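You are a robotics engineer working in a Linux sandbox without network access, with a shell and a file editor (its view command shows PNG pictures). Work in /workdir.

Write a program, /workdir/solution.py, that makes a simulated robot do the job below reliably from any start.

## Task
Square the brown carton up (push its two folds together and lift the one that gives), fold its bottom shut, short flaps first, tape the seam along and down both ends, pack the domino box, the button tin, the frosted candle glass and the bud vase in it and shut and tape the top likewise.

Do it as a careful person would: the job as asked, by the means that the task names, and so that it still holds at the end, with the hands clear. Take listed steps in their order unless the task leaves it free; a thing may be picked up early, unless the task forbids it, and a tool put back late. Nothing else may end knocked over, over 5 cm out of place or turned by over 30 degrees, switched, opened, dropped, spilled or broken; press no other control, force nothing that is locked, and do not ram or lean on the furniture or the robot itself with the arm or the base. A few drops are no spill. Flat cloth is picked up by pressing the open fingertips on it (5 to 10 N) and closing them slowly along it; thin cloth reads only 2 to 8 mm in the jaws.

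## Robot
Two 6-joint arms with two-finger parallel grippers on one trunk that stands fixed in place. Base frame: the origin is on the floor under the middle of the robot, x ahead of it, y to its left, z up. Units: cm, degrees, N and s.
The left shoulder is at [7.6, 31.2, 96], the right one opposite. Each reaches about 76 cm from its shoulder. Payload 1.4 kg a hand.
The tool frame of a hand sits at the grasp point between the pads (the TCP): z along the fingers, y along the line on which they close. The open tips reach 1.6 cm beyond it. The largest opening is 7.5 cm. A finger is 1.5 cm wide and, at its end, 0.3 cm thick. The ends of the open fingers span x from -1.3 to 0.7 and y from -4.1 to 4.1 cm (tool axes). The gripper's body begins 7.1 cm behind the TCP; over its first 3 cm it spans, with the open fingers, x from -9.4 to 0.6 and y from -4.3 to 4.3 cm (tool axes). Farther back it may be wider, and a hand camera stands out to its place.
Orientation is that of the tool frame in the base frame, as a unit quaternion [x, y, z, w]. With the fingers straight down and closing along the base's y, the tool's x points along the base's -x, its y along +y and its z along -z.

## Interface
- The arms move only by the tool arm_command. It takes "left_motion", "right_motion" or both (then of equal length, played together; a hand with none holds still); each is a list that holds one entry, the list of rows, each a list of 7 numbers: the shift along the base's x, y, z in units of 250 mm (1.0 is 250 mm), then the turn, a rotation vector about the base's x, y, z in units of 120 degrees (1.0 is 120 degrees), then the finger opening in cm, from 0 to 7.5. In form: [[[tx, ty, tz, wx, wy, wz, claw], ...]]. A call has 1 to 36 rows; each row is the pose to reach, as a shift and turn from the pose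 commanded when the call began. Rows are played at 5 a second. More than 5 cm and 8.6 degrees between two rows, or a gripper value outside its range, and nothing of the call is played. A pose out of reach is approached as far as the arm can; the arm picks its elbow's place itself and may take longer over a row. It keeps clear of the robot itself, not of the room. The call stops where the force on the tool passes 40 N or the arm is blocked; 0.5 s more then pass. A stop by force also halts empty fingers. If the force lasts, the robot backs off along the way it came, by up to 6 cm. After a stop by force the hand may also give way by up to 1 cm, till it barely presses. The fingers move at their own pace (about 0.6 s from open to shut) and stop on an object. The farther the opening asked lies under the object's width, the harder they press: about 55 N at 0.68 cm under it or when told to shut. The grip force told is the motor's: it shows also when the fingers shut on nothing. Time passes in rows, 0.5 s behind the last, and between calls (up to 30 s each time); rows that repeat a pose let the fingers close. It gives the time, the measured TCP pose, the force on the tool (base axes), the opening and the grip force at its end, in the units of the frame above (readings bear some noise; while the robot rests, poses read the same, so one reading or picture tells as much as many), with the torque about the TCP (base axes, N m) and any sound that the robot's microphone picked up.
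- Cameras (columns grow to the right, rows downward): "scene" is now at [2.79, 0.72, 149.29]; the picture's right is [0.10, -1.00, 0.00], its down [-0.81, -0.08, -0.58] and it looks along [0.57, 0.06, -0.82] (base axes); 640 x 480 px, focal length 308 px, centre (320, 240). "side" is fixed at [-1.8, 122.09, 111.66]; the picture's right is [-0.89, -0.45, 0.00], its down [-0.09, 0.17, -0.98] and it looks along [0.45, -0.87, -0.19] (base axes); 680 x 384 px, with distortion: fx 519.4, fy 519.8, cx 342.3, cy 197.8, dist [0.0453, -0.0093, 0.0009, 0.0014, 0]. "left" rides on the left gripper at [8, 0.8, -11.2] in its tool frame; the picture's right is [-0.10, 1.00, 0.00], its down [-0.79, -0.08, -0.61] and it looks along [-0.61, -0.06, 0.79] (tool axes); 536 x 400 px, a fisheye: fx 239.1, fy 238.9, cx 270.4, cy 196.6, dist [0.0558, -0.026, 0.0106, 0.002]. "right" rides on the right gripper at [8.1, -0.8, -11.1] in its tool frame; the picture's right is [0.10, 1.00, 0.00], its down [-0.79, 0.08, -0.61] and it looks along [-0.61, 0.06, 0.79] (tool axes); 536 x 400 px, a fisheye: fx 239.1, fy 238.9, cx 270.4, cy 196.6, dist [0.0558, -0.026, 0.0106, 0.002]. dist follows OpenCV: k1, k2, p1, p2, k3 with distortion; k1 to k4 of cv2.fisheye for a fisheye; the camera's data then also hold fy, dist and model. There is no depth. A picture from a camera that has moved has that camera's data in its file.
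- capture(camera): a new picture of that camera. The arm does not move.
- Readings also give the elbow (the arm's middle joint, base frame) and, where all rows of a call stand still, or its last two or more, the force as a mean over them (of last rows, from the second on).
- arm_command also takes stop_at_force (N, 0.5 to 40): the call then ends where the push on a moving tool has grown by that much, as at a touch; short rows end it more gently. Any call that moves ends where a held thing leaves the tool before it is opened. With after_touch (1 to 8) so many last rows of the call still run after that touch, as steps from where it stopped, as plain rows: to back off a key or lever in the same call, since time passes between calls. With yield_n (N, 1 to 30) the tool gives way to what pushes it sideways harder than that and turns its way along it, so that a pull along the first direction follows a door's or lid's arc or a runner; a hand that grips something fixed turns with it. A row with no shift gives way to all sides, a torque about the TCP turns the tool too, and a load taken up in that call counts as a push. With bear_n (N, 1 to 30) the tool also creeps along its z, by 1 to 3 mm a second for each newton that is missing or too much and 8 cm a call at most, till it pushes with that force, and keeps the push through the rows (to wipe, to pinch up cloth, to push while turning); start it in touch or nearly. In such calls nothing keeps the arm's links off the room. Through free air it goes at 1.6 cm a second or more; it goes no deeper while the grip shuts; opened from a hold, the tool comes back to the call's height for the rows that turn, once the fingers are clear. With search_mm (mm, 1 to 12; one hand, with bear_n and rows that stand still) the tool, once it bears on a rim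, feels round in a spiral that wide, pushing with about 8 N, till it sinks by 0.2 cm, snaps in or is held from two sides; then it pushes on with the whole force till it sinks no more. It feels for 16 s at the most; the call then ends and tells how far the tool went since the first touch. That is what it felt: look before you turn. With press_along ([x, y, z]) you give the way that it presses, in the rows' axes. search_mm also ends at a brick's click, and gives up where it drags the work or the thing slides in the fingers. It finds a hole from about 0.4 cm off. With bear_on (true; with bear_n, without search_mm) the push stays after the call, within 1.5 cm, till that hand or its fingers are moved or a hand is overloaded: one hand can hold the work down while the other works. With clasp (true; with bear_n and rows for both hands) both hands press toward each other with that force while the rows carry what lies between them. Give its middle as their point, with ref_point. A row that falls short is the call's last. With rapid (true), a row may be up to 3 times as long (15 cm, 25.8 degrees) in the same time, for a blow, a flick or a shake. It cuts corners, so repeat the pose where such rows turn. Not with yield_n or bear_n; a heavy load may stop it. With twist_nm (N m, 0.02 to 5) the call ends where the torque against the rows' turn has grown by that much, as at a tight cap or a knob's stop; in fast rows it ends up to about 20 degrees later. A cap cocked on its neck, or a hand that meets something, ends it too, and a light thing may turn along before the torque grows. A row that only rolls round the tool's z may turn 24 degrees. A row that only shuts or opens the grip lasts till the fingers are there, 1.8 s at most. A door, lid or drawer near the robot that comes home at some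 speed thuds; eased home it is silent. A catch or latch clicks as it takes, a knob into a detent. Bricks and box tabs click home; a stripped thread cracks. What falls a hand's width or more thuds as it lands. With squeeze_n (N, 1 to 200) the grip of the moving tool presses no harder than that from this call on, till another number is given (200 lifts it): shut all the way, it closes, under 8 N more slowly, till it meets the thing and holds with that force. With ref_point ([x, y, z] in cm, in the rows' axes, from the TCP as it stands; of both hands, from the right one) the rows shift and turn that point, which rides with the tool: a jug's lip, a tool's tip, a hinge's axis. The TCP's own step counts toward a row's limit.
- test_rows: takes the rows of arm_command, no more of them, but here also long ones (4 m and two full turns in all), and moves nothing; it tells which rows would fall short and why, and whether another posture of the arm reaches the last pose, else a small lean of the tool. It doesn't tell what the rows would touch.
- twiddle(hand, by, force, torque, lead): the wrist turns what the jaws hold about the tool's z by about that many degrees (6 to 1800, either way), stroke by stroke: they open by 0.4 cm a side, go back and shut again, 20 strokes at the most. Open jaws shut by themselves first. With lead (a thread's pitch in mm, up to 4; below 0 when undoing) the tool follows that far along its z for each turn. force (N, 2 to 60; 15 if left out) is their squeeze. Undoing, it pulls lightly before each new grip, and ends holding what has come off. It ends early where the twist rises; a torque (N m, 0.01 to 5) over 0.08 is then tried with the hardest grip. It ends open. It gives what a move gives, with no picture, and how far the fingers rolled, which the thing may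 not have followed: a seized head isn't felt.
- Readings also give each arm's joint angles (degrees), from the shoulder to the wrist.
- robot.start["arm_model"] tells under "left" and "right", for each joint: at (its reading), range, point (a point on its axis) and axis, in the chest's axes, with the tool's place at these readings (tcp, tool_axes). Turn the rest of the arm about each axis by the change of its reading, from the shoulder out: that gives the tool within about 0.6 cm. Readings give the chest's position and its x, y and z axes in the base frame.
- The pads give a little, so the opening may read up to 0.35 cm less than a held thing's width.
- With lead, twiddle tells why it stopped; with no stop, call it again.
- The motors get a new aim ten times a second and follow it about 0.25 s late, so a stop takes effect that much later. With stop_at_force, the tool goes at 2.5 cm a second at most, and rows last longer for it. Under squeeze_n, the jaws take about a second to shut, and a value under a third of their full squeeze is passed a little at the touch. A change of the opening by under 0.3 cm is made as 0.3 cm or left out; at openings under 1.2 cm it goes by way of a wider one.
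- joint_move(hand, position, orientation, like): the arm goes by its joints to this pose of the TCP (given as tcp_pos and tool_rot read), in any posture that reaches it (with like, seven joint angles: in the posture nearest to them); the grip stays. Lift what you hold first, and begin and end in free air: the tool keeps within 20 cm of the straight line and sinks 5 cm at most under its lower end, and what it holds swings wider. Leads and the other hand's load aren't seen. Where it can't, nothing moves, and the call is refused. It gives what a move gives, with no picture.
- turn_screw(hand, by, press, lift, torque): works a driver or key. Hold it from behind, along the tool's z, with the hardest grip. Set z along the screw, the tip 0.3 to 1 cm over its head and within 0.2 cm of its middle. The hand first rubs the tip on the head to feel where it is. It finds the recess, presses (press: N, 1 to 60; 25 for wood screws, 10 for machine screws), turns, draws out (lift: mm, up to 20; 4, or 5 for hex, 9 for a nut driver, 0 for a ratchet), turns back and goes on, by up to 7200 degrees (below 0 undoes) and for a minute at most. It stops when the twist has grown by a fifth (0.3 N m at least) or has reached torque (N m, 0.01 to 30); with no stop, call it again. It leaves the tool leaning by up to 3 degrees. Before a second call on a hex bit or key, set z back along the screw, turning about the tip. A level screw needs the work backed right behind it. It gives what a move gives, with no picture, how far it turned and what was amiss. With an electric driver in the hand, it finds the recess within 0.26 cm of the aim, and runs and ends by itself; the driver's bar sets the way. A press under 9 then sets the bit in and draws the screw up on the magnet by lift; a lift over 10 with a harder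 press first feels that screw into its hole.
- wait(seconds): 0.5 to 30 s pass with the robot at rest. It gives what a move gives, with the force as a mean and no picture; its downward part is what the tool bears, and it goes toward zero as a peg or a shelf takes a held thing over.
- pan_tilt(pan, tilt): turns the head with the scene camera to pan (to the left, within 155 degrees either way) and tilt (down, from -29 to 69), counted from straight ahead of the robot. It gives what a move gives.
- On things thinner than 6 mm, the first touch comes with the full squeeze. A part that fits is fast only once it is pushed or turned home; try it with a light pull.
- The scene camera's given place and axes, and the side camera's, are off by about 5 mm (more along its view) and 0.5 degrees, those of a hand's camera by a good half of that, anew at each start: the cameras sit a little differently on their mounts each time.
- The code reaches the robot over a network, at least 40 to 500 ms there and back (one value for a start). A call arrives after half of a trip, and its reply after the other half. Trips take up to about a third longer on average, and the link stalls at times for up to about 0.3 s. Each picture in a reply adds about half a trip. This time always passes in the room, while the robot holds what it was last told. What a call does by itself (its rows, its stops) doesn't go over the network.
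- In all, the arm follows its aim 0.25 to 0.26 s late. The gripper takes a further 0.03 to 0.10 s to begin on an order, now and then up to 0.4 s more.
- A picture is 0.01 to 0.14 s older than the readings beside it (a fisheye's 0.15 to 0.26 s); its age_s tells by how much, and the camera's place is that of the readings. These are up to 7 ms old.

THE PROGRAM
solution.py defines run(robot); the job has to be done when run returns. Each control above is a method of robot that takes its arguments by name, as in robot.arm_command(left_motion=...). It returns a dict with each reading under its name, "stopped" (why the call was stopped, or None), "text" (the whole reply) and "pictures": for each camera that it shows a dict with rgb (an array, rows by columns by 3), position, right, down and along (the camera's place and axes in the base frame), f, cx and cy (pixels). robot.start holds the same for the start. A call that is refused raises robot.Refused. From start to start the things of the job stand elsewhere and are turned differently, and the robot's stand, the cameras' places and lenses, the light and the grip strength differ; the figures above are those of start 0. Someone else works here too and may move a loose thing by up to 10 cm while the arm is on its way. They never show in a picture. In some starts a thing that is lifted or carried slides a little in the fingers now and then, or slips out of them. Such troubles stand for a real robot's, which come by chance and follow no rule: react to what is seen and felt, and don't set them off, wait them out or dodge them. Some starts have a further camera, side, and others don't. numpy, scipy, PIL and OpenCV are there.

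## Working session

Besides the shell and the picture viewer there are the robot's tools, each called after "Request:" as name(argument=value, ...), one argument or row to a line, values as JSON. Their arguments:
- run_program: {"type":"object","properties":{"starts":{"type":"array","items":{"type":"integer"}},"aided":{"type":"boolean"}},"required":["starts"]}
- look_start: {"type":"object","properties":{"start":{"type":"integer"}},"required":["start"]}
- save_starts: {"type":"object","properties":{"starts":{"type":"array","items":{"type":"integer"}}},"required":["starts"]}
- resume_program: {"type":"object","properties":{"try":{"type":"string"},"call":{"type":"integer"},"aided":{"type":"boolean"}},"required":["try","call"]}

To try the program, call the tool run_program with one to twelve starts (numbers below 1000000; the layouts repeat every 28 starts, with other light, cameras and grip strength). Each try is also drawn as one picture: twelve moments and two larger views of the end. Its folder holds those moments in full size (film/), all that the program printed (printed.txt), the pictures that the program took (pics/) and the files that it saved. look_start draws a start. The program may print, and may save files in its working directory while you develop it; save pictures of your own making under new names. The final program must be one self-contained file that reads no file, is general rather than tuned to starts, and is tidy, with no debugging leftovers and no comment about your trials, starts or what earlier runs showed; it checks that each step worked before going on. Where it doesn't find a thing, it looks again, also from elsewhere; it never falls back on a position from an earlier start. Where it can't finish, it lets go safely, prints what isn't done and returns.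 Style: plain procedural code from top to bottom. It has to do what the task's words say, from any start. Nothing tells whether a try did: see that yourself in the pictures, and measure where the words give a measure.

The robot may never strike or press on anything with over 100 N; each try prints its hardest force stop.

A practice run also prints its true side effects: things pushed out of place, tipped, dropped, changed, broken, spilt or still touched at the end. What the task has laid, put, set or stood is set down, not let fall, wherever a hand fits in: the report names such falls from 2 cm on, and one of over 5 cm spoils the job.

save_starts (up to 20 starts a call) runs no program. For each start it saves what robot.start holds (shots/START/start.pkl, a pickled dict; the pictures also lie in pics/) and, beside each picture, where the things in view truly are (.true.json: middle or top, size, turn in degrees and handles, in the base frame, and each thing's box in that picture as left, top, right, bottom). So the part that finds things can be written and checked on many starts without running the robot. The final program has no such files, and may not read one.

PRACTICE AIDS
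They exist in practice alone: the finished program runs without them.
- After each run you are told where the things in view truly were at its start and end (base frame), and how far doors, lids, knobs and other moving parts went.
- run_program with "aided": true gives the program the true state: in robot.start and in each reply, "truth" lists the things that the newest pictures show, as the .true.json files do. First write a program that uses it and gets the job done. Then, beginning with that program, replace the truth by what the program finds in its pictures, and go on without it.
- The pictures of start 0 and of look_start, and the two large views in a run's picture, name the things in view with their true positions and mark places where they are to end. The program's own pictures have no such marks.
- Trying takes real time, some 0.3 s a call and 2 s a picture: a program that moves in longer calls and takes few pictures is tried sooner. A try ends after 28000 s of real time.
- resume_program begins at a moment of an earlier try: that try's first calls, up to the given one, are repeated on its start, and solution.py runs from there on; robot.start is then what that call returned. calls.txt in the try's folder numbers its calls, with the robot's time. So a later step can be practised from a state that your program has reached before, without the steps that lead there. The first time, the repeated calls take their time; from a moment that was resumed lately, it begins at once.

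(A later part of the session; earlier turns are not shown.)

```bash
cd /workdir && cp -r src src_129 && ls && wc -l src/* && cat build.py && cat dev/main.py && ls runs | tail -15
```

```text
build.py
c1.py
c10.py
c11.py
c12.py
c2.py
c3.out
c3.py
c4.py
c5.py
c6.py
c7.py
c8.py
c9.py
cal126.pkl
cal126fit.pkl
cross.py
dev
dj1.txt
dj2.txt
dry.py
dryjob.py
e1.py
e2.py
e3.py
e4.py
e_tmp.py
ed.py
ev.py
fitset.py
flap.py
hv.py
last.sh
lay.py
leaf.pkl
lg
mk.sh
mont.py
ns.py
packed.py
pf.sh
pics
py
q.py
roll.py
runs
rv.py
seeall.py
shots
slide.py
solution.py
src
src_100
src_102
src_105
src_107
src_112
src_113
src_118
src_121
src_125
src_126
src_127
src_129
stages.py
start0
t.py
t1.py
t10.py
t11.py
t12.py
t13.py
t14.py
t15.py
t16.py
t17.py
t18.py
t19.py
t1b.py
t1c.py
t2.py
t20.py
t21.py
t22.py
t23.py
t24.py
t25.py
t26.py
t27.py
t28.py
t29.py
t3.py
t30.py
t31.py
t32.py
t33.py
t34.py
t4.py
t5.py
t6.py
t7.py
t8.py
t9.py
tl.py
v
vw.py
zv.py
  182 src/10_kin.py
  159 src/20_motion.py
   54 src/30_world.py
  354 src/32_vision.py
   73 src/33_calib.py
  124 src/35_hands.py
  283 src/40_carton.py
   61 src/42_turn.py
  163 src/45_tape.py
  190 src/50_things.py
  272 src/60_job.py
 1915 total
"""build.py main.py [run call]...: solution.py = src + hooks + dev overrides + main; build.py final: src alone."""
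import sys, glob, pickle, base64, os, zlib
src = ''.join(open(f).read() for f in sorted(glob.glob('/workdir/src/*.py')))
if sys.argv[1] != 'final':
    res = []
    for run, n in zip(sys.argv[2::2], sys.argv[3::2]):
        d = '/workdir/runs/' + run
        d = d if os.path.isdir(d) else sorted(glob.glob(d + '*'))[0]
        f = open(d + '/rec.pkl', 'rb'); hit = None
        while True:
            try: e = pickle.load(f)
            except EOFError: break
            if e['n'] == int(n): hit = e
        assert hit, 'no such call'
        key = list(hit['r']['left_tcp_pos']) + list(hit['r']['right_tcp_pos']) + [hit['r']['time']]
        res.append((key, base64.b64encode(zlib.compress(pickle.dumps({k: hit[k] for k in ('n', 'aim', 'truth', 'state') if k in hit}))).decode()))
    src += open('/workdir/dev/hooks.py').read() + '\nRESUME = %r\n' % res + ''.join(open(f).read() for f in os.environ.get('EXTRA', '').split()) + open(sys.argv[1]).read()
open('/workdir/solution.py', 'w').write(src)
compile(src, 'solution.py', 'exec')


run = guarded(run)
127_start49
127_start54
128_start49
129_start114
129_start53
129_start56
129_start59
129_start60
129_start63
129_start64
129_start65
129_start66
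129_start68
129_start69
129_start70
```

```bash
cd /workdir && cat src/10_kin.py src/20_motion.py src/30_world.py
```

```text
"""Makes up a flat carton, tapes its bottom, packs four things in it, and shuts and tapes its top.

Lengths are in cm, angles in degrees, forces in N. A pose is (place, axes) or (place, axes, opening).
"""
import itertools

import cv2
import numpy as np
from scipy import ndimage, optimize
from scipy.spatial.transform import Rotation

X, Y, Z = np.eye(3)
TABLE = 74.0
SIDE = {'left': 1.0, 'right': -1.0}
OTHER = {'left': 'right', 'right': 'left'}
DOWN = np.diag([-1.0, 1.0, -1.0])


class Trouble(Exception):
    """A step did not work."""


# ---------------------------------------------------------------- geometry

def vec(*numbers):
    return np.array(numbers, float)


def unit(v):
    return np.asarray(v, float) / np.linalg.norm(v)


def capped(v, length):
    return v * min(1.0, length / max(np.linalg.norm(v), 1e-6))


def sin(angle):
    return np.sin(np.radians(angle))


def cos(angle):
    return np.cos(np.radians(angle))


def bearing(v):
    return np.degrees(np.arctan2(v[1], v[0]))


def wrap(angle, period=360):
    return (angle + period / 2) % period - period / 2


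def turned(v):
    return cv2.Rodrigues(np.radians(v))[0]


def rot(axis, angle):
    return turned(unit(axis) * angle)


def rotvec(R):
    return Rotation.from_matrix(R).as_rotvec(degrees=True)


def frame(z, x):
    """Tool axes with the fingers along z and the camera side as near to x as may be."""
    z = unit(z)
    x = unit(x - z * np.dot(x, z))
    return np.column_stack([x, np.cross(z, x), z])


def leaning(toward, lean):
    """Tool axes with the fingers down, but pointing toward this side by lean; the camera is on the other side."""
    return frame(toward * sin(lean) - Z * cos(lean), -toward)


# ---------------------------------------------------------------- the arms

LOW = vec(-148, -88, 2, -88, 2, -118)
HIGH = vec(173, 118, 175, 88, 178, 118)
STIFFNESS = vec(80, 80, 80, 10, 10, 10)
# How far the readings are off: the joints' zeros, the arm's root, and the camera's shift and turn on its mount.
FLAWS = {name: np.zeros(15) for name in ('left', 'right', 'scene')}
FLAWLESS = np.zeros(15)


def joints_for(hand, p, R):
    """The six joint readings of a pose, and the degrees left to the nearest joint's end (below 0: out of reach)."""
    s, flaws = SIDE[hand], FLAWS[hand]
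    w = p - 16.63 * R[:, 2] - 4.4 * R[:, 0] - vec(6, 30 * s, 96) - flaws[6:9]
    pan = bearing(w)
    A = rot(Z, -pan) @ R
    pitch = bearing((A[2, 2], A[0, 2])) % 360
    lean = np.degrees(np.arcsin(np.clip(A[1, 2], -1, 1)))
    out, up = np.hypot(w[0], w[1]) - 2 - 7.4 * sin(pitch), w[2] - 7.4 * cos(pitch)
    stretch = (out ** 2 + up ** 2 - 26.4 ** 2 - 25.224 ** 2) / (2 * 26.4 * 25.224)
    bend = np.degrees(np.arccos(np.clip(stretch, -1, 1)))
    shoulder = bearing((up, out)) - bearing((26.4 + 25.224 * cos(bend), 25.224 * sin(bend)))
    elbow = bend + 13.76
    roll = bearing(((rot(Y, pitch) @ rot(X, -lean)).T @ A)[:, 0])
    q = vec(-s * pan, shoulder, elbow, pitch - shoulder - elbow, 90 + s * lean, -s * roll) - flaws[:6]
    return q, min((q - LOW).min(), (HIGH - q).min(), bend - 10 if stretch < 1 else -10 - 100 * (stretch - 1))


def chain(hand, q, flaws=None):
    """The tool's place and axes at these joint readings, with a point on each joint's axis and that axis."""
    s, flaws = SIDE[hand], FLAWS[hand] if flaws is None else flaws
    p, R = vec(6, 30 * s, 96) + flaws[6:9], np.eye(3)
    links = (((0, 0, 0), -s * Z, 0), ((2, 0, 0), Y, 0), ((0, 0, 26.4), Y, 90), ((24.5, 0, 6), Y, 90),
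             ((0, 0, -7.4), s * X, 90), ((0, 0, 0), s * Z, 0))
    points, axes = [], []
    for (shift, axis, zero), angle in zip(links, q + flaws[:6]):
        p = p + R @ shift
        points.append(p)
        axes.append(R @ axis)
        R = R @ turned(axis * (angle - zero))
    return p + R @ vec(-4.4, 0, -16.63), R @ DOWN, np.array(points), np.array(axes)


def room(hand, p, R):
    return joints_for(hand, p, R)[1]


def reachable(hand, p, R, margin=3.0):
    """The tool's axes, turned as little as is needed for the arm to reach p."""
    for _ in range(30):
        if room(hand, p, R) >= margin:
            break
        R = max((rot(axis, d) @ R for axis in (X, Y, Z) for d in (-1.5, 1.5)), key=lambda Q: room(hand, p, Q))
    return R


def bending(hand, q, push, at):
    """How far the soft joints give when a point of the tool pushes with this force."""
    p, R, points, axes = chain(hand, q)
    return np.degrees(np.cross(axes, (p + R @ at - points) / 100) @ push / STIFFNESS)


def loaded(hand, p, R, push, at=(0, 0, 1.3)):
    """The pose to ask for so that the arm rests at p, R while a point of the tool pushes with this force."""
    q = joints_for(hand, p, R)[0]
    return chain(hand, q + bending(hand, q, push, at))[:2]


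def tips_at(hand, tip, R, opening, push=(0, 0, 0)):
    """The pose that puts the point between the fingertips at tip, pushing with this force."""
    R = reachable(hand, tip - 1.5 * R[:, 2], R, 5)
    return (*loaded(hand, tip - 1.5 * R[:, 2], R, push), opening)


def hand_balls(hand, p, R, opening):
    """Balls (x, y, z, radius) that fill the fingers, the hand, its camera and the wrist."""
    balls = []
    for z, back, half in ((1.3, -0.7, 0.2), (0.2, -1.8, 0.35), (-1.2, -3.0, 0.55), (-2.8, -4.4, 0.75),
                          (-4.4, -6.0, 0.95), (-6.0, -8.3, 1.15)):
        for x in np.linspace(0.6 - half, back, int(2 - back / 1.3)):
            balls += [(x, s * (opening / 2 + half), z, half) for s in (1, -1)]
    balls += [(x, y, -8.0, 0.95) for x in np.linspace(-8.6, -0.2, 6) for y in np.linspace(-3.5, 3.5, 5)]
    balls += [(-4.4, 0, z, 3.0) for z in (-11, -13, -15, -17.5)] + [(-8.2, 0, -9.6, 1.5)]
    balls += [(x, 0.6 * SIDE[hand], -11.8, 0.6) for x in (0, 1.5, 3, 4.5, 6)] + [(8.4, 0.8 * SIDE[hand], -11.8, 1.9)]
    balls = np.array(balls)
    balls[:, :3] = p + balls[:, :3] @ R.T
    return balls


def arm_balls(hand, p, R):
    """Balls that fill the wrist motor and the two long links."""
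    _, _, points, axes = chain(hand, joints_for(hand, p, R)[0])
    balls = [(*(points[4] + SIDE[hand] * d * axes[4]), 4.0) for d in (0.0, 4.0, 8.0)]
    for a, b in ((3, 2), (2, 1)):
        balls += [(*(points[a] + f * (points[b] - points[a])), 4.5) for f in np.linspace(0, 1, 7)]
    return np.array(balls)


def gap_to_block(balls, middle, axes, half):
    """The least distance from the balls to a block (below 0 inside it)."""
    d = np.abs((balls[:, :3] - middle) @ axes) - half
    return (np.linalg.norm(np.maximum(d, 0), axis=1) + np.minimum(d.max(1), 0) - balls[:, 3]).min()


def gap_to_trunk(balls):
    return (np.maximum(balls[:, 0] - 16.5, balls[:, 2] - 91.5) - balls[:, 3]).min()


# ---------------------------------------------------------------- moving

LINK = {}       # the robot and its last reply
AIM = {}        # for each hand: the pose that is wanted
SENT = {}       # the pose that was commanded for it, as the robot reckons it
HEADING = {}    # the way that each joint last went, from -1 to 1
LOAD = {}       # the weight in the hand, and its place in the tool's axes
TAKEN = {}      # the pose at which the hand took that weight up
EMPTY = (0.0, np.zeros(3))


def begin(robot):
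    LINK.update(robot=robot, reply=robot.start)
    for hand in SIDE:
        AIM[hand] = (*pose(hand), float(np.clip(opening(hand), 0, 7.5)))
        SENT[hand] = pose_as_read(hand)
        HEADING[hand], LOAD[hand] = np.zeros(6), EMPTY


def call(name, **arguments):
    robot = LINK['robot']
    try:
        reply = getattr(robot, name)(**arguments)
    except robot.Refused as refusal:
        raise Trouble(f'the robot refused: {refusal}')
    if 'left_tcp_pos' in reply:
        LINK['reply'] = reply
    return reply


def pose_as_read(hand):
    reply = LINK['reply']
    return vec(*reply[hand + '_tcp_pos']), Rotation.from_quat(reply[hand + '_tool_rot']).as_matrix()


def joints(hand):
    return np.delete(LINK['reply'][hand + '_joint angles'], 2)


def pose(hand):
    return chain(hand, joints(hand))[:2]


def fingertips(hand):
    p, R = pose(hand)
    return p + 1.5 * R[:, 2]


def opening(hand):
    return LINK['reply'][hand + '_gripper_width']


def between(a, b, f):
    return a[0] + f * (b[0] - a[0]), turned(f * rotvec(b[1] @ a[1].T)) @ a[1]


def rows_apart(a, b, shift, turn):
    return max(np.linalg.norm(b[0] - a[0]) / shift, np.linalg.norm(rotvec(b[1] @ a[1].T)) / turn)


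def lead(hand, before, after):
    """The command that takes the hand to a pose: each joint is sent ahead by what friction and load keep it back."""
    q = joints_for(hand, *after[:2])[0]
    way = HEADING[hand] = np.clip(HEADING[hand] + (q - joints_for(hand, *before[:2])[0]) / 0.3, -1, 1)
    reach = np.linalg.norm(after[0][:2] - 10 * after[1][:2, 2] - vec(6, 30 * SIDE[hand]))
    lag = vec(0.25, 0.026 * reach, 0.6 if way[2] > 0 else 0.95, 1.2, 0.75, 0.75)
    q = q + way * lag + bending(hand, q, LOAD[hand][0] * Z, LOAD[hand][1])
    return (*chain(hand, np.clip(q, LOW + 0.5, HIGH - 0.5), FLAWLESS)[:2], after[2])


def send(hand):
    """Commands a hand's pose outright. Rows count from the commanded pose, and one that falls short shifts it."""
    call('joint_move', hand=hand, position=SENT[hand][0].tolist(), like=LINK['reply'][hand + '_joint angles'],
         orientation=Rotation.from_matrix(SENT[hand][1]).as_quat().tolist())


def halt(hands, stopped):
    """After a call that ended early: makes the poses at which the hands stand their commanded ones, as a stop does."""
    for hand in SIDE if stopped else hands:
        SENT[hand], AIM[hand], HEADING[hand] = pose_as_read(hand), (*pose(hand), AIM[hand][2]), np.zeros(6)
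        if not stopped:
            send(hand)


def move(left=None, right=None, speed=20.0, turn=38.0, **how):
    """Takes one or both hands through their poses, in step with each other. Gives the sounds heard meanwhile."""
    ways = {hand: way if isinstance(way, list) else [way] for hand, way in (('left', left), ('right', right)) if way}
    track = {hand: [] for hand in ways}
    for k in range(max(map(len, ways.values()))):
        start = dict(AIM)
        goal = {hand: way[min(k, len(way) - 1)] for hand, way in ways.items()}
        count = int(max(rows_apart(start[hand], goal[hand], speed / 5, turn / 5) for hand in ways) + 0.999) or 1
        for f in np.arange(1, count + 1) / count:
            step = {}
            for hand in ways:
                p, R = between(start[hand], goal[hand], f)
                before, AIM[hand] = AIM[hand], (p, reachable(hand, p, R), goal[hand][2])
                step[hand] = (track[hand][-1] if track[hand] else SENT[hand], lead(hand, before, AIM[hand]))
            parts = int(max(rows_apart(*pair, 4.9, 8.5) for pair in step.values())) + 1
            for hand, (a, b) in step.items():
                track[hand] += [(*between(a, b, part / parts), b[2]) for part in range(1, parts + 1)]
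    sounds = ''
    for first in range(0, len(next(iter(track.values()))), 36):
        rows = {hand + '_motion': [[[*((p - SENT[hand][0]) / 25).tolist(), *(rotvec(R @ SENT[hand][1].T) / 120).tolist(),
                                     float(g)] for p, R, g in track[hand][first:first + 36]]] for hand in ways}
        reply = call('arm_command', **rows, **how)
        sounds += str(reply.get('heard', ''))
        if reply['stopped'] or 'out of reach' in reply['text']:
            halt(ways, reply['stopped'])
            raise Trouble(reply['stopped'] or 'a pose was out of reach')
        SENT.update({hand: track[hand][first:first + 36][-1][:2] for hand in ways})
    return sounds


def swing(hand, goal):
    """Poses that take the hand to the goal by turning all joints evenly, without sagging on the way."""
    start = AIM[hand]
    q0, q1 = (joints_for(hand, *end[:2])[0] for end in (start, goal))
    count = int(np.abs(q1 - q0).max() / 12) + 1
    way = []
    for f in np.arange(1, count + 1) / count:
        p, R = chain(hand, q0 + f * (q1 - q0))[:2]
        way.append((vec(*p[:2], max(p[2], start[0][2] + f * (goal[0][2] - start[0][2]))), R, goal[2]))
    return way


def grip(hand, width, force=30):
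    """Opens or shuts the fingers where they are, and tells how wide they stand."""
    try:
        move(**{hand: [(*AIM[hand][:2], width)] * 2}, squeeze_n=force)
    except Trouble:
        if abs(opening(hand) - width) > 0.5:
            raise
    return opening(hand)


def rest(*hands):
    """Takes the hands out to the sides, where they hide little."""
    move(**{hand: swing(hand, (vec(30, 42 * SIDE[hand], 106), leaning(X, 20), 7.5)) for hand in hands}, speed=24)
    for hand in hands:
        if rows_apart(pose(hand), AIM[hand], 0.8, 2.2) > 1:
            send(hand)


def shifted(hand, by, width=None):
    p, R, g = AIM[hand]
    return p + by, R, g if width is None else width


def felt(hand, at=(0, 0, 1.3)):
    """The force with which a point of the tool pushes, from how far the joints stand off their aim."""
    p, R = pose(hand)
    q = joints_for(hand, p, R)[0]
    _, _, points, axes = chain(hand, q)
    torque = STIFFNESS * np.radians(joints_for(hand, *AIM[hand][:2])[0] - q)
    trust = vec(1, 1, 1, 4, 6, 6)
    return np.linalg.lstsq(np.cross(axes, (p + R @ at - points) / 100) * trust[:, None], torque * trust, rcond=None)[0]


# ---------------------------------------------------------------- what stands on the table

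SIZE = {
    'domino box': (11.0, 5.0, 3.4), 'button tin': (8.5, 5.2, 3.4), 'frosted candle glass': (5.4, 5.4, 6.4),
    'bud vase': (4.8, 4.8, 7.2), 'tape gun': (30.7, 12.5, 5.8), 'tall shaker': (7.6, 3.9, 9.5),
    'short shaker': (6.0, 3.9, 5.5), 'leaflet': (1.0, 42.0, 29.7),
}
WORLD = {}      # for each thing that has been found: its middle and its turn
EDGES = {}      # the table's near, right and left edge
PACKED = []     # the things that are in the carton
PLACES = {}     # where the carton is to be for each kind of work
CARTON = {}     # how the carton was last seen
GUESSES = []    # how it may have become since

# How the carton's axes (across, along, toward the end being worked on) lie in each of its stances.
LYING = np.column_stack([Z, Y, -X])
STANDING = np.eye(3)
ON_END = np.column_stack([-Y, Z, -X])
FLAT = 88.7     # the shear of the flat carton
TAPING = 79.0   # the carton's turn for taping, at which the gun's arm reaches both ends and passes the other arm


def block_of(name, place=None):
    """The middle, axes and half sizes of a block round a thing, where it stands or at another place."""
    (middle, turn), size = place or WORLD[name], vec(*SIZE[name])
    axes = rot(Z, turn) @ rot(Y, 30 * (name == 'leaflet'))
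    return vec(*middle[:2], TABLE) + axes[:, 2] * size[2] / 2, axes, size / 2


def blocks_of(name, place=None):
    """Blocks that fit a thing closely: the tape gun's handle is much slimmer than its head."""
    middle, axes, half = block_of(name, place)
    if name != 'tape gun':
        return [(middle, axes, half)]
    return [(middle + axes @ vec(-9, -1.75, 0), axes, vec(6.4, 1.3, 2)), (middle + axes @ vec(6.5, 0, 0), axes, vec(8.9, 6.3, 2.9))]


def side_wall():
    """The room's wall that runs along the table's right edge, as a block."""
    return vec(50, EDGES['right'] - 11.5, 100), np.eye(3), vec(80, 10, 100)


def is_round(name):
    return SIZE[name][0] == SIZE[name][1]


def has_toppled(name):
    return name in TOPPLED and not is_round(name)


def inside_table(p):
    return np.min([p[0] - EDGES['near'], p[1] - EDGES['right'], EDGES['left'] - p[1]], axis=0)
```

```bash
cd /workdir && cat src/32_vision.py src/33_calib.py
```

```text
# ---------------------------------------------------------------- seeing

# Redness and blueness against the table's green, the least and the most brightness, and the spread of the hue.
COLOURS = {
    'card': (0.415, -0.12, -2.0, 1.2, 0.05), 'red': (1.1, 0.0, -1.5, 1.0, 0.15), 'blue': (-0.1, 0.55, -1.5, 0.8, 0.2),
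    'orange': (0.65, -0.52, -1.2, 0.8, 0.13), 'grey': (0.19, 0.17, -0.45, 1.0, 0.04), 'beige': (0.21, 0.07, -0.2, 0.7, 0.04),
    'white': (0.24, 0.12, 0.55, 2.0, 0.08), 'shaded grey': (0.16, 0.05, -1.0, 0.6, 0.15),
}
GREEN = {}      # the table's colour in each camera


def project(pic, points):
    """The pixels at which a picture shows these points."""
    x, y, z = np.moveaxis((points - pic['position']) @ pic['axes'], -1, 0)
    if pic.get('model') == 'fisheye':
        r = np.hypot(x, y) + 1e-9
        a = np.minimum(np.arctan2(r, z), 1.6)
        scale = a * np.polyval([*pic['dist'][3::-1], 1], a * a) / r
    else:
        scale = 1 / np.maximum(z, 1e-3)
    return np.stack([pic['cx'] + pic['f'] * x * scale, pic['cy'] + pic['f'] * y * scale], -1)


def righted(pic, flaws):
    """A picture with the place and axes that its camera truly has, given these flaws."""
    position, axes = pic['as read']
    if pic['camera'] in SIDE:
        (p, R), (q, Q) = (chain(pic['camera'], pic['joints'], known)[:2] for known in (FLAWLESS, flaws))
        position, axes = q + Q @ R.T @ (position - p), Q @ R.T @ axes
    return dict(pic, position=position + axes @ flaws[9:12], axes=axes @ turned(flaws[12:]))


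def read_picture(camera, pic):
    """Adds to a picture each pixel's redness, blueness and brightness against the table's."""
    logs = np.log(cv2.GaussianBlur(pic['rgb'].astype(np.float32), (0, 0), 0.7) + 4)
    red, green, blue = np.moveaxis(logs, -1, 0)
    table = (red - green < -0.08) & (np.abs(blue - green + 0.15) < 0.2) & (green > 3.5)
    if table.sum() > 4000 or camera not in GREEN:
        GREEN[camera] = np.median(logs[table], axis=0) if table.any() else np.log(vec(76, 92, 79))
    red, green, blue = np.moveaxis(logs - GREEN[camera].astype(np.float32), -1, 0)
    pic = dict(pic, tints=np.dstack([red - green, blue - green, (red + green + blue) / 3, np.ones_like(red)]),
               cx=pic['cx'] - 0.5, cy=pic['cy'] - 0.5, camera=camera, joints=joints(camera) if camera in SIDE else None)
    pic['as read'] = vec(*pic['position']), np.column_stack([pic['right'], pic['down'], pic['along']])
    return righted(pic, FLAWS[camera])


def picture(camera):
    if camera in SIDE:
        call('wait', seconds=0.5)
    return read_picture(camera, call('capture', camera=camera)['pictures'][camera])


def likeness(tints, colour):
    """For each pixel: 1 where it has the colour, -1 where it shows the table, 0 where it shows something else."""
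    u, v, dim, bright, spread = COLOURS[colour]
    redness, blueness, light, free = np.moveaxis(tints, -1, 0)
    part = (redness * u + blueness * v) / (u * u + v * v)
    astray = np.hypot(redness - np.clip(part, -0.3, 1.35) * u, blueness - np.clip(part, -0.3, 1.35) * v)
    fits = np.clip(2 - astray / np.maximum(spread * part, 0.06), 0, 1) * np.where(part < 0.5, light < 0.4, (light > dim) & (light < bright))
    return np.clip(4 * part - 2, -1, 1) * fits * free


def sample(image, pixels):
    return cv2.remap(image.astype(np.float32), pixels.astype(np.float32), None, cv2.INTER_LINEAR)


def from_above(pic, image, level, step=1.0):
    """The image laid on a level over the table, with the place of each of its cells."""
    places = np.stack([*np.mgrid[14:100:step, -78:64:step], np.full(np.mgrid[14:100:step, -78:64:step][0].shape, level)], -1)
    return sample(image, project(pic, places)), places


def zoomed(pic, points, margin, size):
    """The part of a picture that shows these points and a margin around them, enlarged to a given size."""
    pixels = project(pic, np.vstack([points + margin * way for way in (X, -X, Y, -Y)]))
    low, high = np.maximum(pixels.min(0), -50), np.minimum(pixels.max(0), 700)
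    scale = size / max((high - low).max(), 10)
    shape = np.maximum((high - low) * scale, 4).astype(int)
    tints = cv2.warpAffine(pic['tints'], np.column_stack([np.eye(2), -low]) * scale, tuple(shape.tolist()))
    return dict(pic, tints=tints, f=pic['f'] * scale, cx=(pic['cx'] - low[0]) * scale, cy=(pic['cy'] - low[1]) * scale)


def paint(pic, parts):
    """An image that holds in each pixel the number of the last of these convex parts that covers it."""
    labels = np.zeros(pic['tints'].shape[:2], np.uint8)
    for number, points in enumerate(parts, 1):
        hull = cv2.convexHull(np.clip(project(pic, points) * 16, -1e6, 1e6).astype(np.int32))
        cv2.fillConvexPoly(labels, hull, number, shift=4)
    return labels


def climb(worth, start, steps, rounds=4):
    """Changes numbers by ever smaller steps for as long as their worth grows."""
    best, value = np.array(start, float), worth(start)
    for level in range(rounds):
        for _ in range(8):
            before = value
            for change in np.diag(steps)[np.nonzero(steps)] / 2 ** level:
                for trial in (best + change, best - change):
                    new = worth(trial)
                    if new > value:
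                        best, value = trial, new
                        break
            if value == before:
                break
    return best, value


def brick(size, middle):
    return np.array(list(itertools.product((-0.5, 0.5), repeat=3))) * size + middle


def rounded(*rings, middle=(0, 0)):
    """Points on level rings (radius, height)."""
    return np.array([(middle[0] + r * cos(a), middle[1] + r * sin(a), z) for r, z in rings for a in range(0, 360, 20)])


def shape_of(name):
    """The coloured convex parts of a thing, as it stands or lies on the table."""
    length, width, height = SIZE[name]
    if name == 'tape gun':
        return [('red', brick((12.6, 2.0, 3.6), (-9.0, -1.75, 2.9))), ('orange', rounded((5.3, 0.6), (5.3, 5.4), middle=(3.5, 0.8))),
                ('red', rounded((3.4, 5.6), middle=(3.5, 0.8)))]
    if name == 'leaflet':
        return [('white', brick((0, width, height), (0, 0, height / 2)) @ rot(Y, 30).T)]
    if 'shaker' in name:
        return [('beige', np.vstack([rounded((1.6, 0.3), (2.2, height - 0.4), middle=(end * (length / 2 - 1.7), 0)) for end in (1, -1)]))]
    if name in ('domino box', 'button tin'):
        return [('red' if name == 'domino box' else 'blue', brick(SIZE[name], (0, 0, height / 2)))]
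    if name == 'bud vase':
        parts = [('orange', rounded((1.7, 0), (2.4, 1.5), (2.4, 3.0), (1.3, 5.0))), ('orange', rounded((1.2, 5.0), (1.4, 7.1)))]
    else:
        parts = [('grey', rounded((2.2, 0.6), (2.75, 6.6)))]
    return parts if is_round(name) else [(colour, points @ rot(Y, 90).T + vec(-length, 0, height) / 2) for colour, points in parts]


def placed(shape, x, y, turn):
    return [points @ rot(Z, turn).T + vec(x, y, TABLE) for _, points in shape]


def parts_of(name):
    return placed(shape_of(name), *WORLD[name][0][:2], WORLD[name][1]) if name in WORLD else []


def spill(like, inside):
    """How much of a colour shows just outside an outline."""
    rim = ndimage.binary_dilation(inside, iterations=8) & ~ndimage.binary_dilation(inside, iterations=3)
    return np.maximum(like, 0)[rim].sum() / max(rim.sum(), 1)


def fit_thing(pic, name, place, reach=4.0):
    """Fits a thing's outline near a place. Gives how well it shows there (1 at best), and its place."""
    shape = shape_of(name)
    start = vec(*place[0][:2], place[1])
    view = zoomed(pic, np.vstack(placed(shape, *start)), reach, 150)
    maps = [likeness(view['tints'], 'shaded grey' if colour == 'grey' and pic['camera'] in SIDE else colour) for colour, _ in shape]

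    def worth(numbers):
        labels = paint(view, placed(shape, *numbers))
        return sum(like[labels == number].sum() for number, like in enumerate(maps, 1))
    steps = vec(1.6, 1.6, 0 if is_round(name) else 12)
    best, value = climb(worth, start, steps, 5)
    inside = paint(view, placed(shape, *best)) > 0
    area = max(view['tints'][inside, 3].sum(), 0.6 * inside.sum(), 200)
    return value / area - spill(np.max(maps, axis=0), inside), (best[:2], best[2])


def find_thing(pic, name):
    """Tries the likeliest spots on the table for a thing. Gives how well it shows at the best one, and its place."""
    colour, points = shape_of(name)[name == 'tape gun']
    middle = points.mean(0)
    like, places = from_above(pic, likeness(pic['tints'], colour), TABLE + middle[2])
    blur = min(SIZE[name][1] / 3, 8)
    blobs = ndimage.gaussian_filter(np.maximum(like, 0), blur) - ndimage.gaussian_filter(np.maximum(like, 0), 2 * blur)
    peaks = (blobs == ndimage.maximum_filter(blobs, 5)) & (inside_table(np.moveaxis(places, -1, 0)) > -1)
    turns = [0] if is_round(name) or name == 'leaflet' else range(0, 360 if name == 'tape gun' or has_toppled(name) else 180, 45)
    found = [fit_thing(pic, name, WORLD[name])] if name in WORLD else []
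    if not found or found[0][0] < 0.65:
        for spot in places[peaks][np.argsort(-blobs[peaks])[:3]]:
            found += [fit_thing(pic, name, (spot - rot(Z, turn) @ middle, turn), reach=6) for turn in turns]
    return max(found, key=lambda one: one[0], default=(0, None))


def find_either_way(pic, name):
    """Finds a thing that may stand or lie on its side, which only a picture from close by can tell."""
    shows, place = find_thing(pic, name)
    SIZE[name] = SIZE[name][::-1]
    other = find_thing(pic, name)
    if other[0] > max(shows + 0.12, 0.55):
        return other
    SIZE[name] = SIZE[name][::-1]
    return shows, place


def claim(pic, parts):
    """Marks the pixels of something that has been found, so that they count for nothing else."""
    pic['tints'][ndimage.binary_dilation(paint(pic, parts) > 0), 3] = 0


def find_edges(pic):
    green, places = from_above(pic, np.hypot(pic['tints'][..., 0], pic['tints'][..., 1]) < 0.1, TABLE, 0.5)
    top = places[ndimage.binary_opening(green > 0.5, iterations=2)]
    if len(top) < 4000:
        raise Trouble('the table is not to be seen')
    EDGES.update(near=np.percentile(top[:, 0], 0.3), right=np.percentile(top[:, 1], 0.2), left=np.percentile(top[:, 1], 99.8))


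def carton_panels(numbers):
    """The corners of the carton's walls and flaps, and its middle, for x, y, turn, shear and four flap angles."""
    x, y, turn, shear, *flaps = numbers
    across, along = 7.67 * vec(cos(shear), sin(shear), 0), 11.17 * Y
    panels = []
    for middle, half, height, angle in zip((across, -across, along, -along), (along, along, across, across), (5.1, 5.1, 4.7, 4.7), flaps):
        out = unit(np.cross(half, Z))
        out *= np.sign(out @ middle)
        middle, narrow = middle + 0.17 * out, half - 0.2 * unit(half)
        low, high = middle - height * Z, middle + height * Z
        rim = high + 7.5 * (cos(angle) * Z - sin(angle) * out)
        foot = low - 7.5 * (out if CARTON['shut'] else Z)
        panels += [(low - half, low + half, high + half, high - half), (high - narrow, high + narrow, rim + narrow, rim - narrow),
                   (low - narrow, low + narrow, foot + narrow, foot - narrow)]
    panels = np.array(panels) @ (rot(Z, turn) @ CARTON['stance']).T
    mid = vec(x, y, TABLE - panels[..., 2].min())
    return panels + mid, mid


def carton_numbers():
    return vec(*CARTON['mid'][:2], CARTON['turn'], CARTON['shear'], *CARTON['flaps'])


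def fit_carton(pic, start):
    """Fits the carton's outline and the edges between its panels.

    Gives how much of the picture that explains, how well it shows (1 at best), and its numbers."""
    view = zoomed(pic, carton_panels(start)[0].reshape(-1, 3), 6, 260)
    card, tape = likeness(view['tints'], 'card'), likeness(view['tints'], 'orange')
    like = np.where(tape > 0, np.maximum(tape, card), card)
    behind = paint(view, parts_of('leaflet')) > 0
    like[behind] -= np.maximum(likeness(view['tints'], 'white'), 0)[behind] + 0.2 * (like[behind] <= 0)
    weight, light = np.maximum(card, 0), np.clip(view['tints'][..., 2], -0.3, 0.7)
    layers = [(like - 6 * weight * light ** 2).ravel(), weight.ravel(), (weight * light).ravel()]

    def labels(numbers):
        panels = carton_panels(numbers)[0]
        middles = panels.mean(1)
        return paint(view, panels[np.argsort(middles[:, 2] - np.linalg.norm(middles - pic['position'], axis=1))])

    def worth(numbers):
        each = labels(numbers).ravel()
        gain, area, total = (np.bincount(each, layer, 13)[1:] for layer in layers)
        unlikely = 5 * np.abs((numbers - start)[3:]).sum() + 50 * np.maximum(numbers[4:] - 98, 0).sum()
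        return gain.sum() + 6 * (total ** 2 / (area + 1e-3)).sum() - unlikely
    locked = abs(CARTON['shear']) > 80 or CARTON['shut'] or max(CARTON['flaps'][2:]) > 70
    best = climb(worth, start, vec(2, 2, 6, 0, 0, 0, 0, 0), 2)[0]
    best, value = climb(worth, best, vec(1, 1, 3, 0 if locked else 6, *[12 * CARTON['stance'][2, 2]] * 4), 5)
    inside = labels(best) > 0
    shows = like[inside].sum() / max(np.abs(like[inside]).sum(), 0.7 * inside.sum(), 200) - 2 * spill(like * ~behind, inside)
    return value * (pic['f'] / view['f']) ** 2, shows, best


def keep_carton(numbers):
    panels, mid = carton_panels(numbers)
    CARTON.update(mid=mid, turn=numbers[2], shear=numbers[3], flaps=list(numbers[4:]))
    corners = (panels.reshape(-1, 3) - mid) @ rot(Z, numbers[2])
    WORLD['carton'] = (mid + rot(Z, numbers[2]) @ (corners.max(0) + corners.min(0)) / 2, numbers[2])
    SIZE['carton'] = tuple(np.ptp(corners, axis=0))
    return mid, rot(Z, numbers[2])


def expect(**changes):
    """Notes what the next step is to make of the carton."""
    GUESSES.append(dict(GUESSES[-1] if GUESSES else CARTON, **changes))


def see_carton():
    """Looks whether the carton is as it was or as expected, if need be farther around. Gives its middle and its axes."""
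    pic, guesses, fits = picture('scene'), GUESSES + [dict(CARTON)], []
    for off in sorted(itertools.product((0, -7, 7), (0, -7, 7), (0, -25, 25)), key=np.count_nonzero):
        for guess in guesses:
            CARTON.update(guess)
            fits.append((*fit_carton(pic, carton_numbers() + vec(*off, 0, 0, 0, 0, 0)), guess))
        _, shows, numbers, guess = max(fits, key=lambda fit: fit[0])
        if shows > 0.85:
            break
    if shows < 0.65:
        CARTON.update(guesses[-1])
        raise Trouble('the carton is not to be made out')
    CARTON.update(guess)
    GUESSES.clear()
    return keep_carton(numbers)


def find_flat(pic):
    """Finds the flat carton. Its bottom flaps are those that leave the short wall on the left in the upper layer."""
    like, places = from_above(pic, likeness(pic['tints'], 'card'), TABLE + 0.7, 0.5)
    patches = ndimage.label(ndimage.binary_opening(like > 0.3, iterations=3) & (inside_table(np.moveaxis(places, -1, 0)) > -2)
                            & (places[..., 0] < EDGES['near'] + 60))[0]
    if not patches.any():
        return False
    middle, size, turn = cv2.minAreaRect(places[patches == np.bincount(patches.ravel())[1:].argmax() + 1][:, :2].astype(np.float32))
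    CARTON.update(stance=LYING, shut=False, shear=-FLAT, flaps=[0, 0, 0, 0])
    _, shows, best = fit_carton(pic, vec(*middle, wrap(turn + 90 * (size[0] > size[1]), 180), -FLAT, 0, 0, 0, 0))
    mid, A = keep_carton(best)
    spots = mid + 0.3 * Z + np.arange(-11, 11.1, 0.5)[:, None, None] * A[:, 0] + np.arange(-6, 6.01, 0.1)[:, None] * A[:, 1]
    light = sample(pic['tints'][..., 2], project(pic, spots)).mean(0)
    groove = (light[:-14] + light[14:]) / 2 - light[7:-7]
    if groove[:40].max() > groove[-40:].max():
        keep_carton(best + vec(0, 0, wrap(best[2] + 180) - best[2], 0, 0, 0, 0, 0))
    print('flat', shows, groove[:40].max() * 100, groove[-40:].max() * 100)
    if shows < 0.7:
        CARTON.clear()
    return bool(CARTON)


def look(camera='scene', only=SIZE):
    """Finds all that stands on the table, or only some of it. Gives the names of the things that show well."""
    pic, shown = picture(camera), set()
    if not PLACES and camera == 'scene':
        find_edges(pic)
    for name in ('leaflet', 'carton', 'tape gun', 'tall shaker', 'short shaker', *2 * ('bud vase', 'button tin', 'domino box',
                                                                                      'frosted candle glass')):
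        if name == 'carton':
            if CARTON or find_flat(pic):
                claim(pic, carton_panels(carton_numbers())[0])
                shown.add(name)
        elif name not in only:
            claim(pic, parts_of(name))
        elif name not in [*PACKED, *shown]:
            shows, place = (find_either_way if camera in SIDE and name in TOPPLED else find_thing)(pic, name)
            if shows > (0.33 if name in ('leaflet', 'domino box') else 0.45):
                WORLD[name] = (place[0], 0 if is_round(name) else place[1])
                claim(pic, parts_of(name))
                shown.add(name)
    return shown


def look_for(*names):
    """Looks till these things show well: also with the hands drawn back and the head turned, and with the hands' cameras."""
    missing = set(names) - look()
    for pan in (15, -15):
        if missing:
            move(**{hand: (vec(23, 42 * SIDE[hand], 108), leaning(X, 10), 7.5) for hand in SIDE})
            call('pan_tilt', pan=pan, tilt=55)
            missing -= look()
            call('pan_tilt', pan=0, tilt=55)
    for hand in SIDE:
        if missing and EDGES:
            move(**{hand: swing(hand, (vec(52, 15 * SIDE[hand] - 3, 104), leaning(X, 22), 7.5))})
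            missing -= look(hand, missing)
            rest(hand)
    if missing:
        raise Trouble('not found: ' + ', '.join(missing))


# ---------------------------------------------------------------- learning how far the readings are off

# How large the flaws of an arm and of the scene camera usually are.
ARM_FLAWS = vec(0.6, 0.8, 0.8, 3.5, 1.5, 2.5, 1.5, 0.6, 0.6, 0.25, 0.25, 0.25, 0.25, 0.25, 0.25)
SCENE_FLAWS = vec(0, 0, 0, 0, 0, 0, 0, 0, 0, 0.4, 0.4, 0.2, 0.4, 0.4, 0.3)
# The postures from which a hand looks at the flat carton: ahead, aside, up, where it leans to, how far, and its roll.
VIEWS = ((38, 32, 102, 15, 80, -60), (46, 16, 94, 60, 80, -45), (46, 16, 92, 45, 70, -45), (32, 18, 96, -45, 60, -60),
         (42, 6, 90, -45, 0, 0), (36, 38, 90, 30, 0, 30), (46, 6, 90, 180, 0, 45), (32, 16, 94, 90, 70, 60))


def flat_outline(pic, place, reach):
    """Finds the flat carton's outline in a picture, within reach pixels of where it is expected.

    Gives points in the carton's axes, the pixel at which each one shows, and the way out from the card there."""
    out = np.repeat([X, -X, Y, -Y], 20, axis=0)
    points = (out + np.cross(Z, out) * np.tile(np.linspace(-0.94, 0.94, 20), 4)[:, None]) * vec(12.68, 18.5, 0)
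    mid, A = vec(*place[:2], TABLE), rot(Z, place[2])
    averted = (((pic['position'] - mid) @ A - points) * out).sum(1) < 0
    points[:, 2] = averted * (1.2 - 0.03 * np.maximum(points[:, 1] - 3.5, 0))
    at, beside = (project(pic, mid + spots @ A.T) for spots in (points, points + 0.2 * np.cross(Z, out)))
    normal = (beside - at)[:, ::-1] * vec(-1, 1) / np.maximum(np.linalg.norm(beside - at, axis=1), 1e-6)[:, None]
    steps = np.arange(-reach - 6, reach + 6, 0.25)
    card = sample(likeness(pic['tints'], 'card'), at[:, None] + steps[:, None] * normal[:, None])
    edge = -ndimage.gaussian_filter1d(np.minimum(2 * card + 1, 1), 6, order=1)
    edge *= (ndimage.maximum_filter1d(card, 41, origin=20) > 0.6) & (np.abs(steps) < reach)
    found = edge.max(1) > 0.09
    pixels = at + (steps[edge.argmax(1)] - 0.4)[:, None] * normal
    return points[found], pixels[found], normal[found]


def fit_flaws(pics):
    """Finds the flaws with which all these pictures show the flat carton in one place. Gives the pixels left over."""
    usual = np.concatenate([ARM_FLAWS, ARM_FLAWS, SCENE_FLAWS, vec(2, 2, 2)])

    def spread(numbers):
        *flaws, off = np.split(numbers * usual, (15, 30, 45))
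        return dict(zip(FLAWS, flaws)), carton_numbers()[:3] + off

    def misses(numbers):
        flaws, (x, y, turn) = spread(numbers)
        each = [((project(righted(pic, flaws[pic['camera']]), vec(x, y, TABLE) + points @ rot(Z, turn).T) - pixels) * normal).sum(1)
                for pic, (points, pixels, normal) in zip(pics, outlines)]
        return np.concatenate(each)

    def costs(numbers):
        miss = misses(numbers)
        return np.concatenate([0.4 * miss / (1 + (4 * miss / reach) ** 2) ** 0.35, numbers])
    numbers = np.zeros(len(usual))
    for reach in (45, 20, 8, 4):
        flaws, place = spread(numbers)
        outlines = [flat_outline(righted(pic, flaws[pic['camera']]), place, reach) for pic in pics]
        numbers = optimize.least_squares(costs, numbers, max_nfev=8).x
    return spread(numbers)[0], np.abs(misses(numbers))


def calibrate():
    """Looks at the flat carton from many postures, to learn how far off the arms' readings and the cameras are."""
    see_carton()
    pics = [picture('scene')]
    for hand, s in SIDE.items():
        for x, y, z, toward, lean, roll in VIEWS:
            R = leaning(rot(Z, -s * toward) @ X, lean) @ rot(Z, -s * roll)
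            move(**{hand: swing(hand, (vec(x, s * y - 2, z), R, 7.5))})
            pics.append(picture(hand))
        rest(hand)
    flaws, misses = fit_flaws(pics)
    print('calibrate', len(misses), np.percentile(misses, (50, 90)), *[flaws[name] for name in flaws])
    if len(misses) < 400 or np.median(misses) > 1.3:
        raise Trouble('the pictures of the flat carton do not agree')
    FLAWS.update(flaws)
    return True
```

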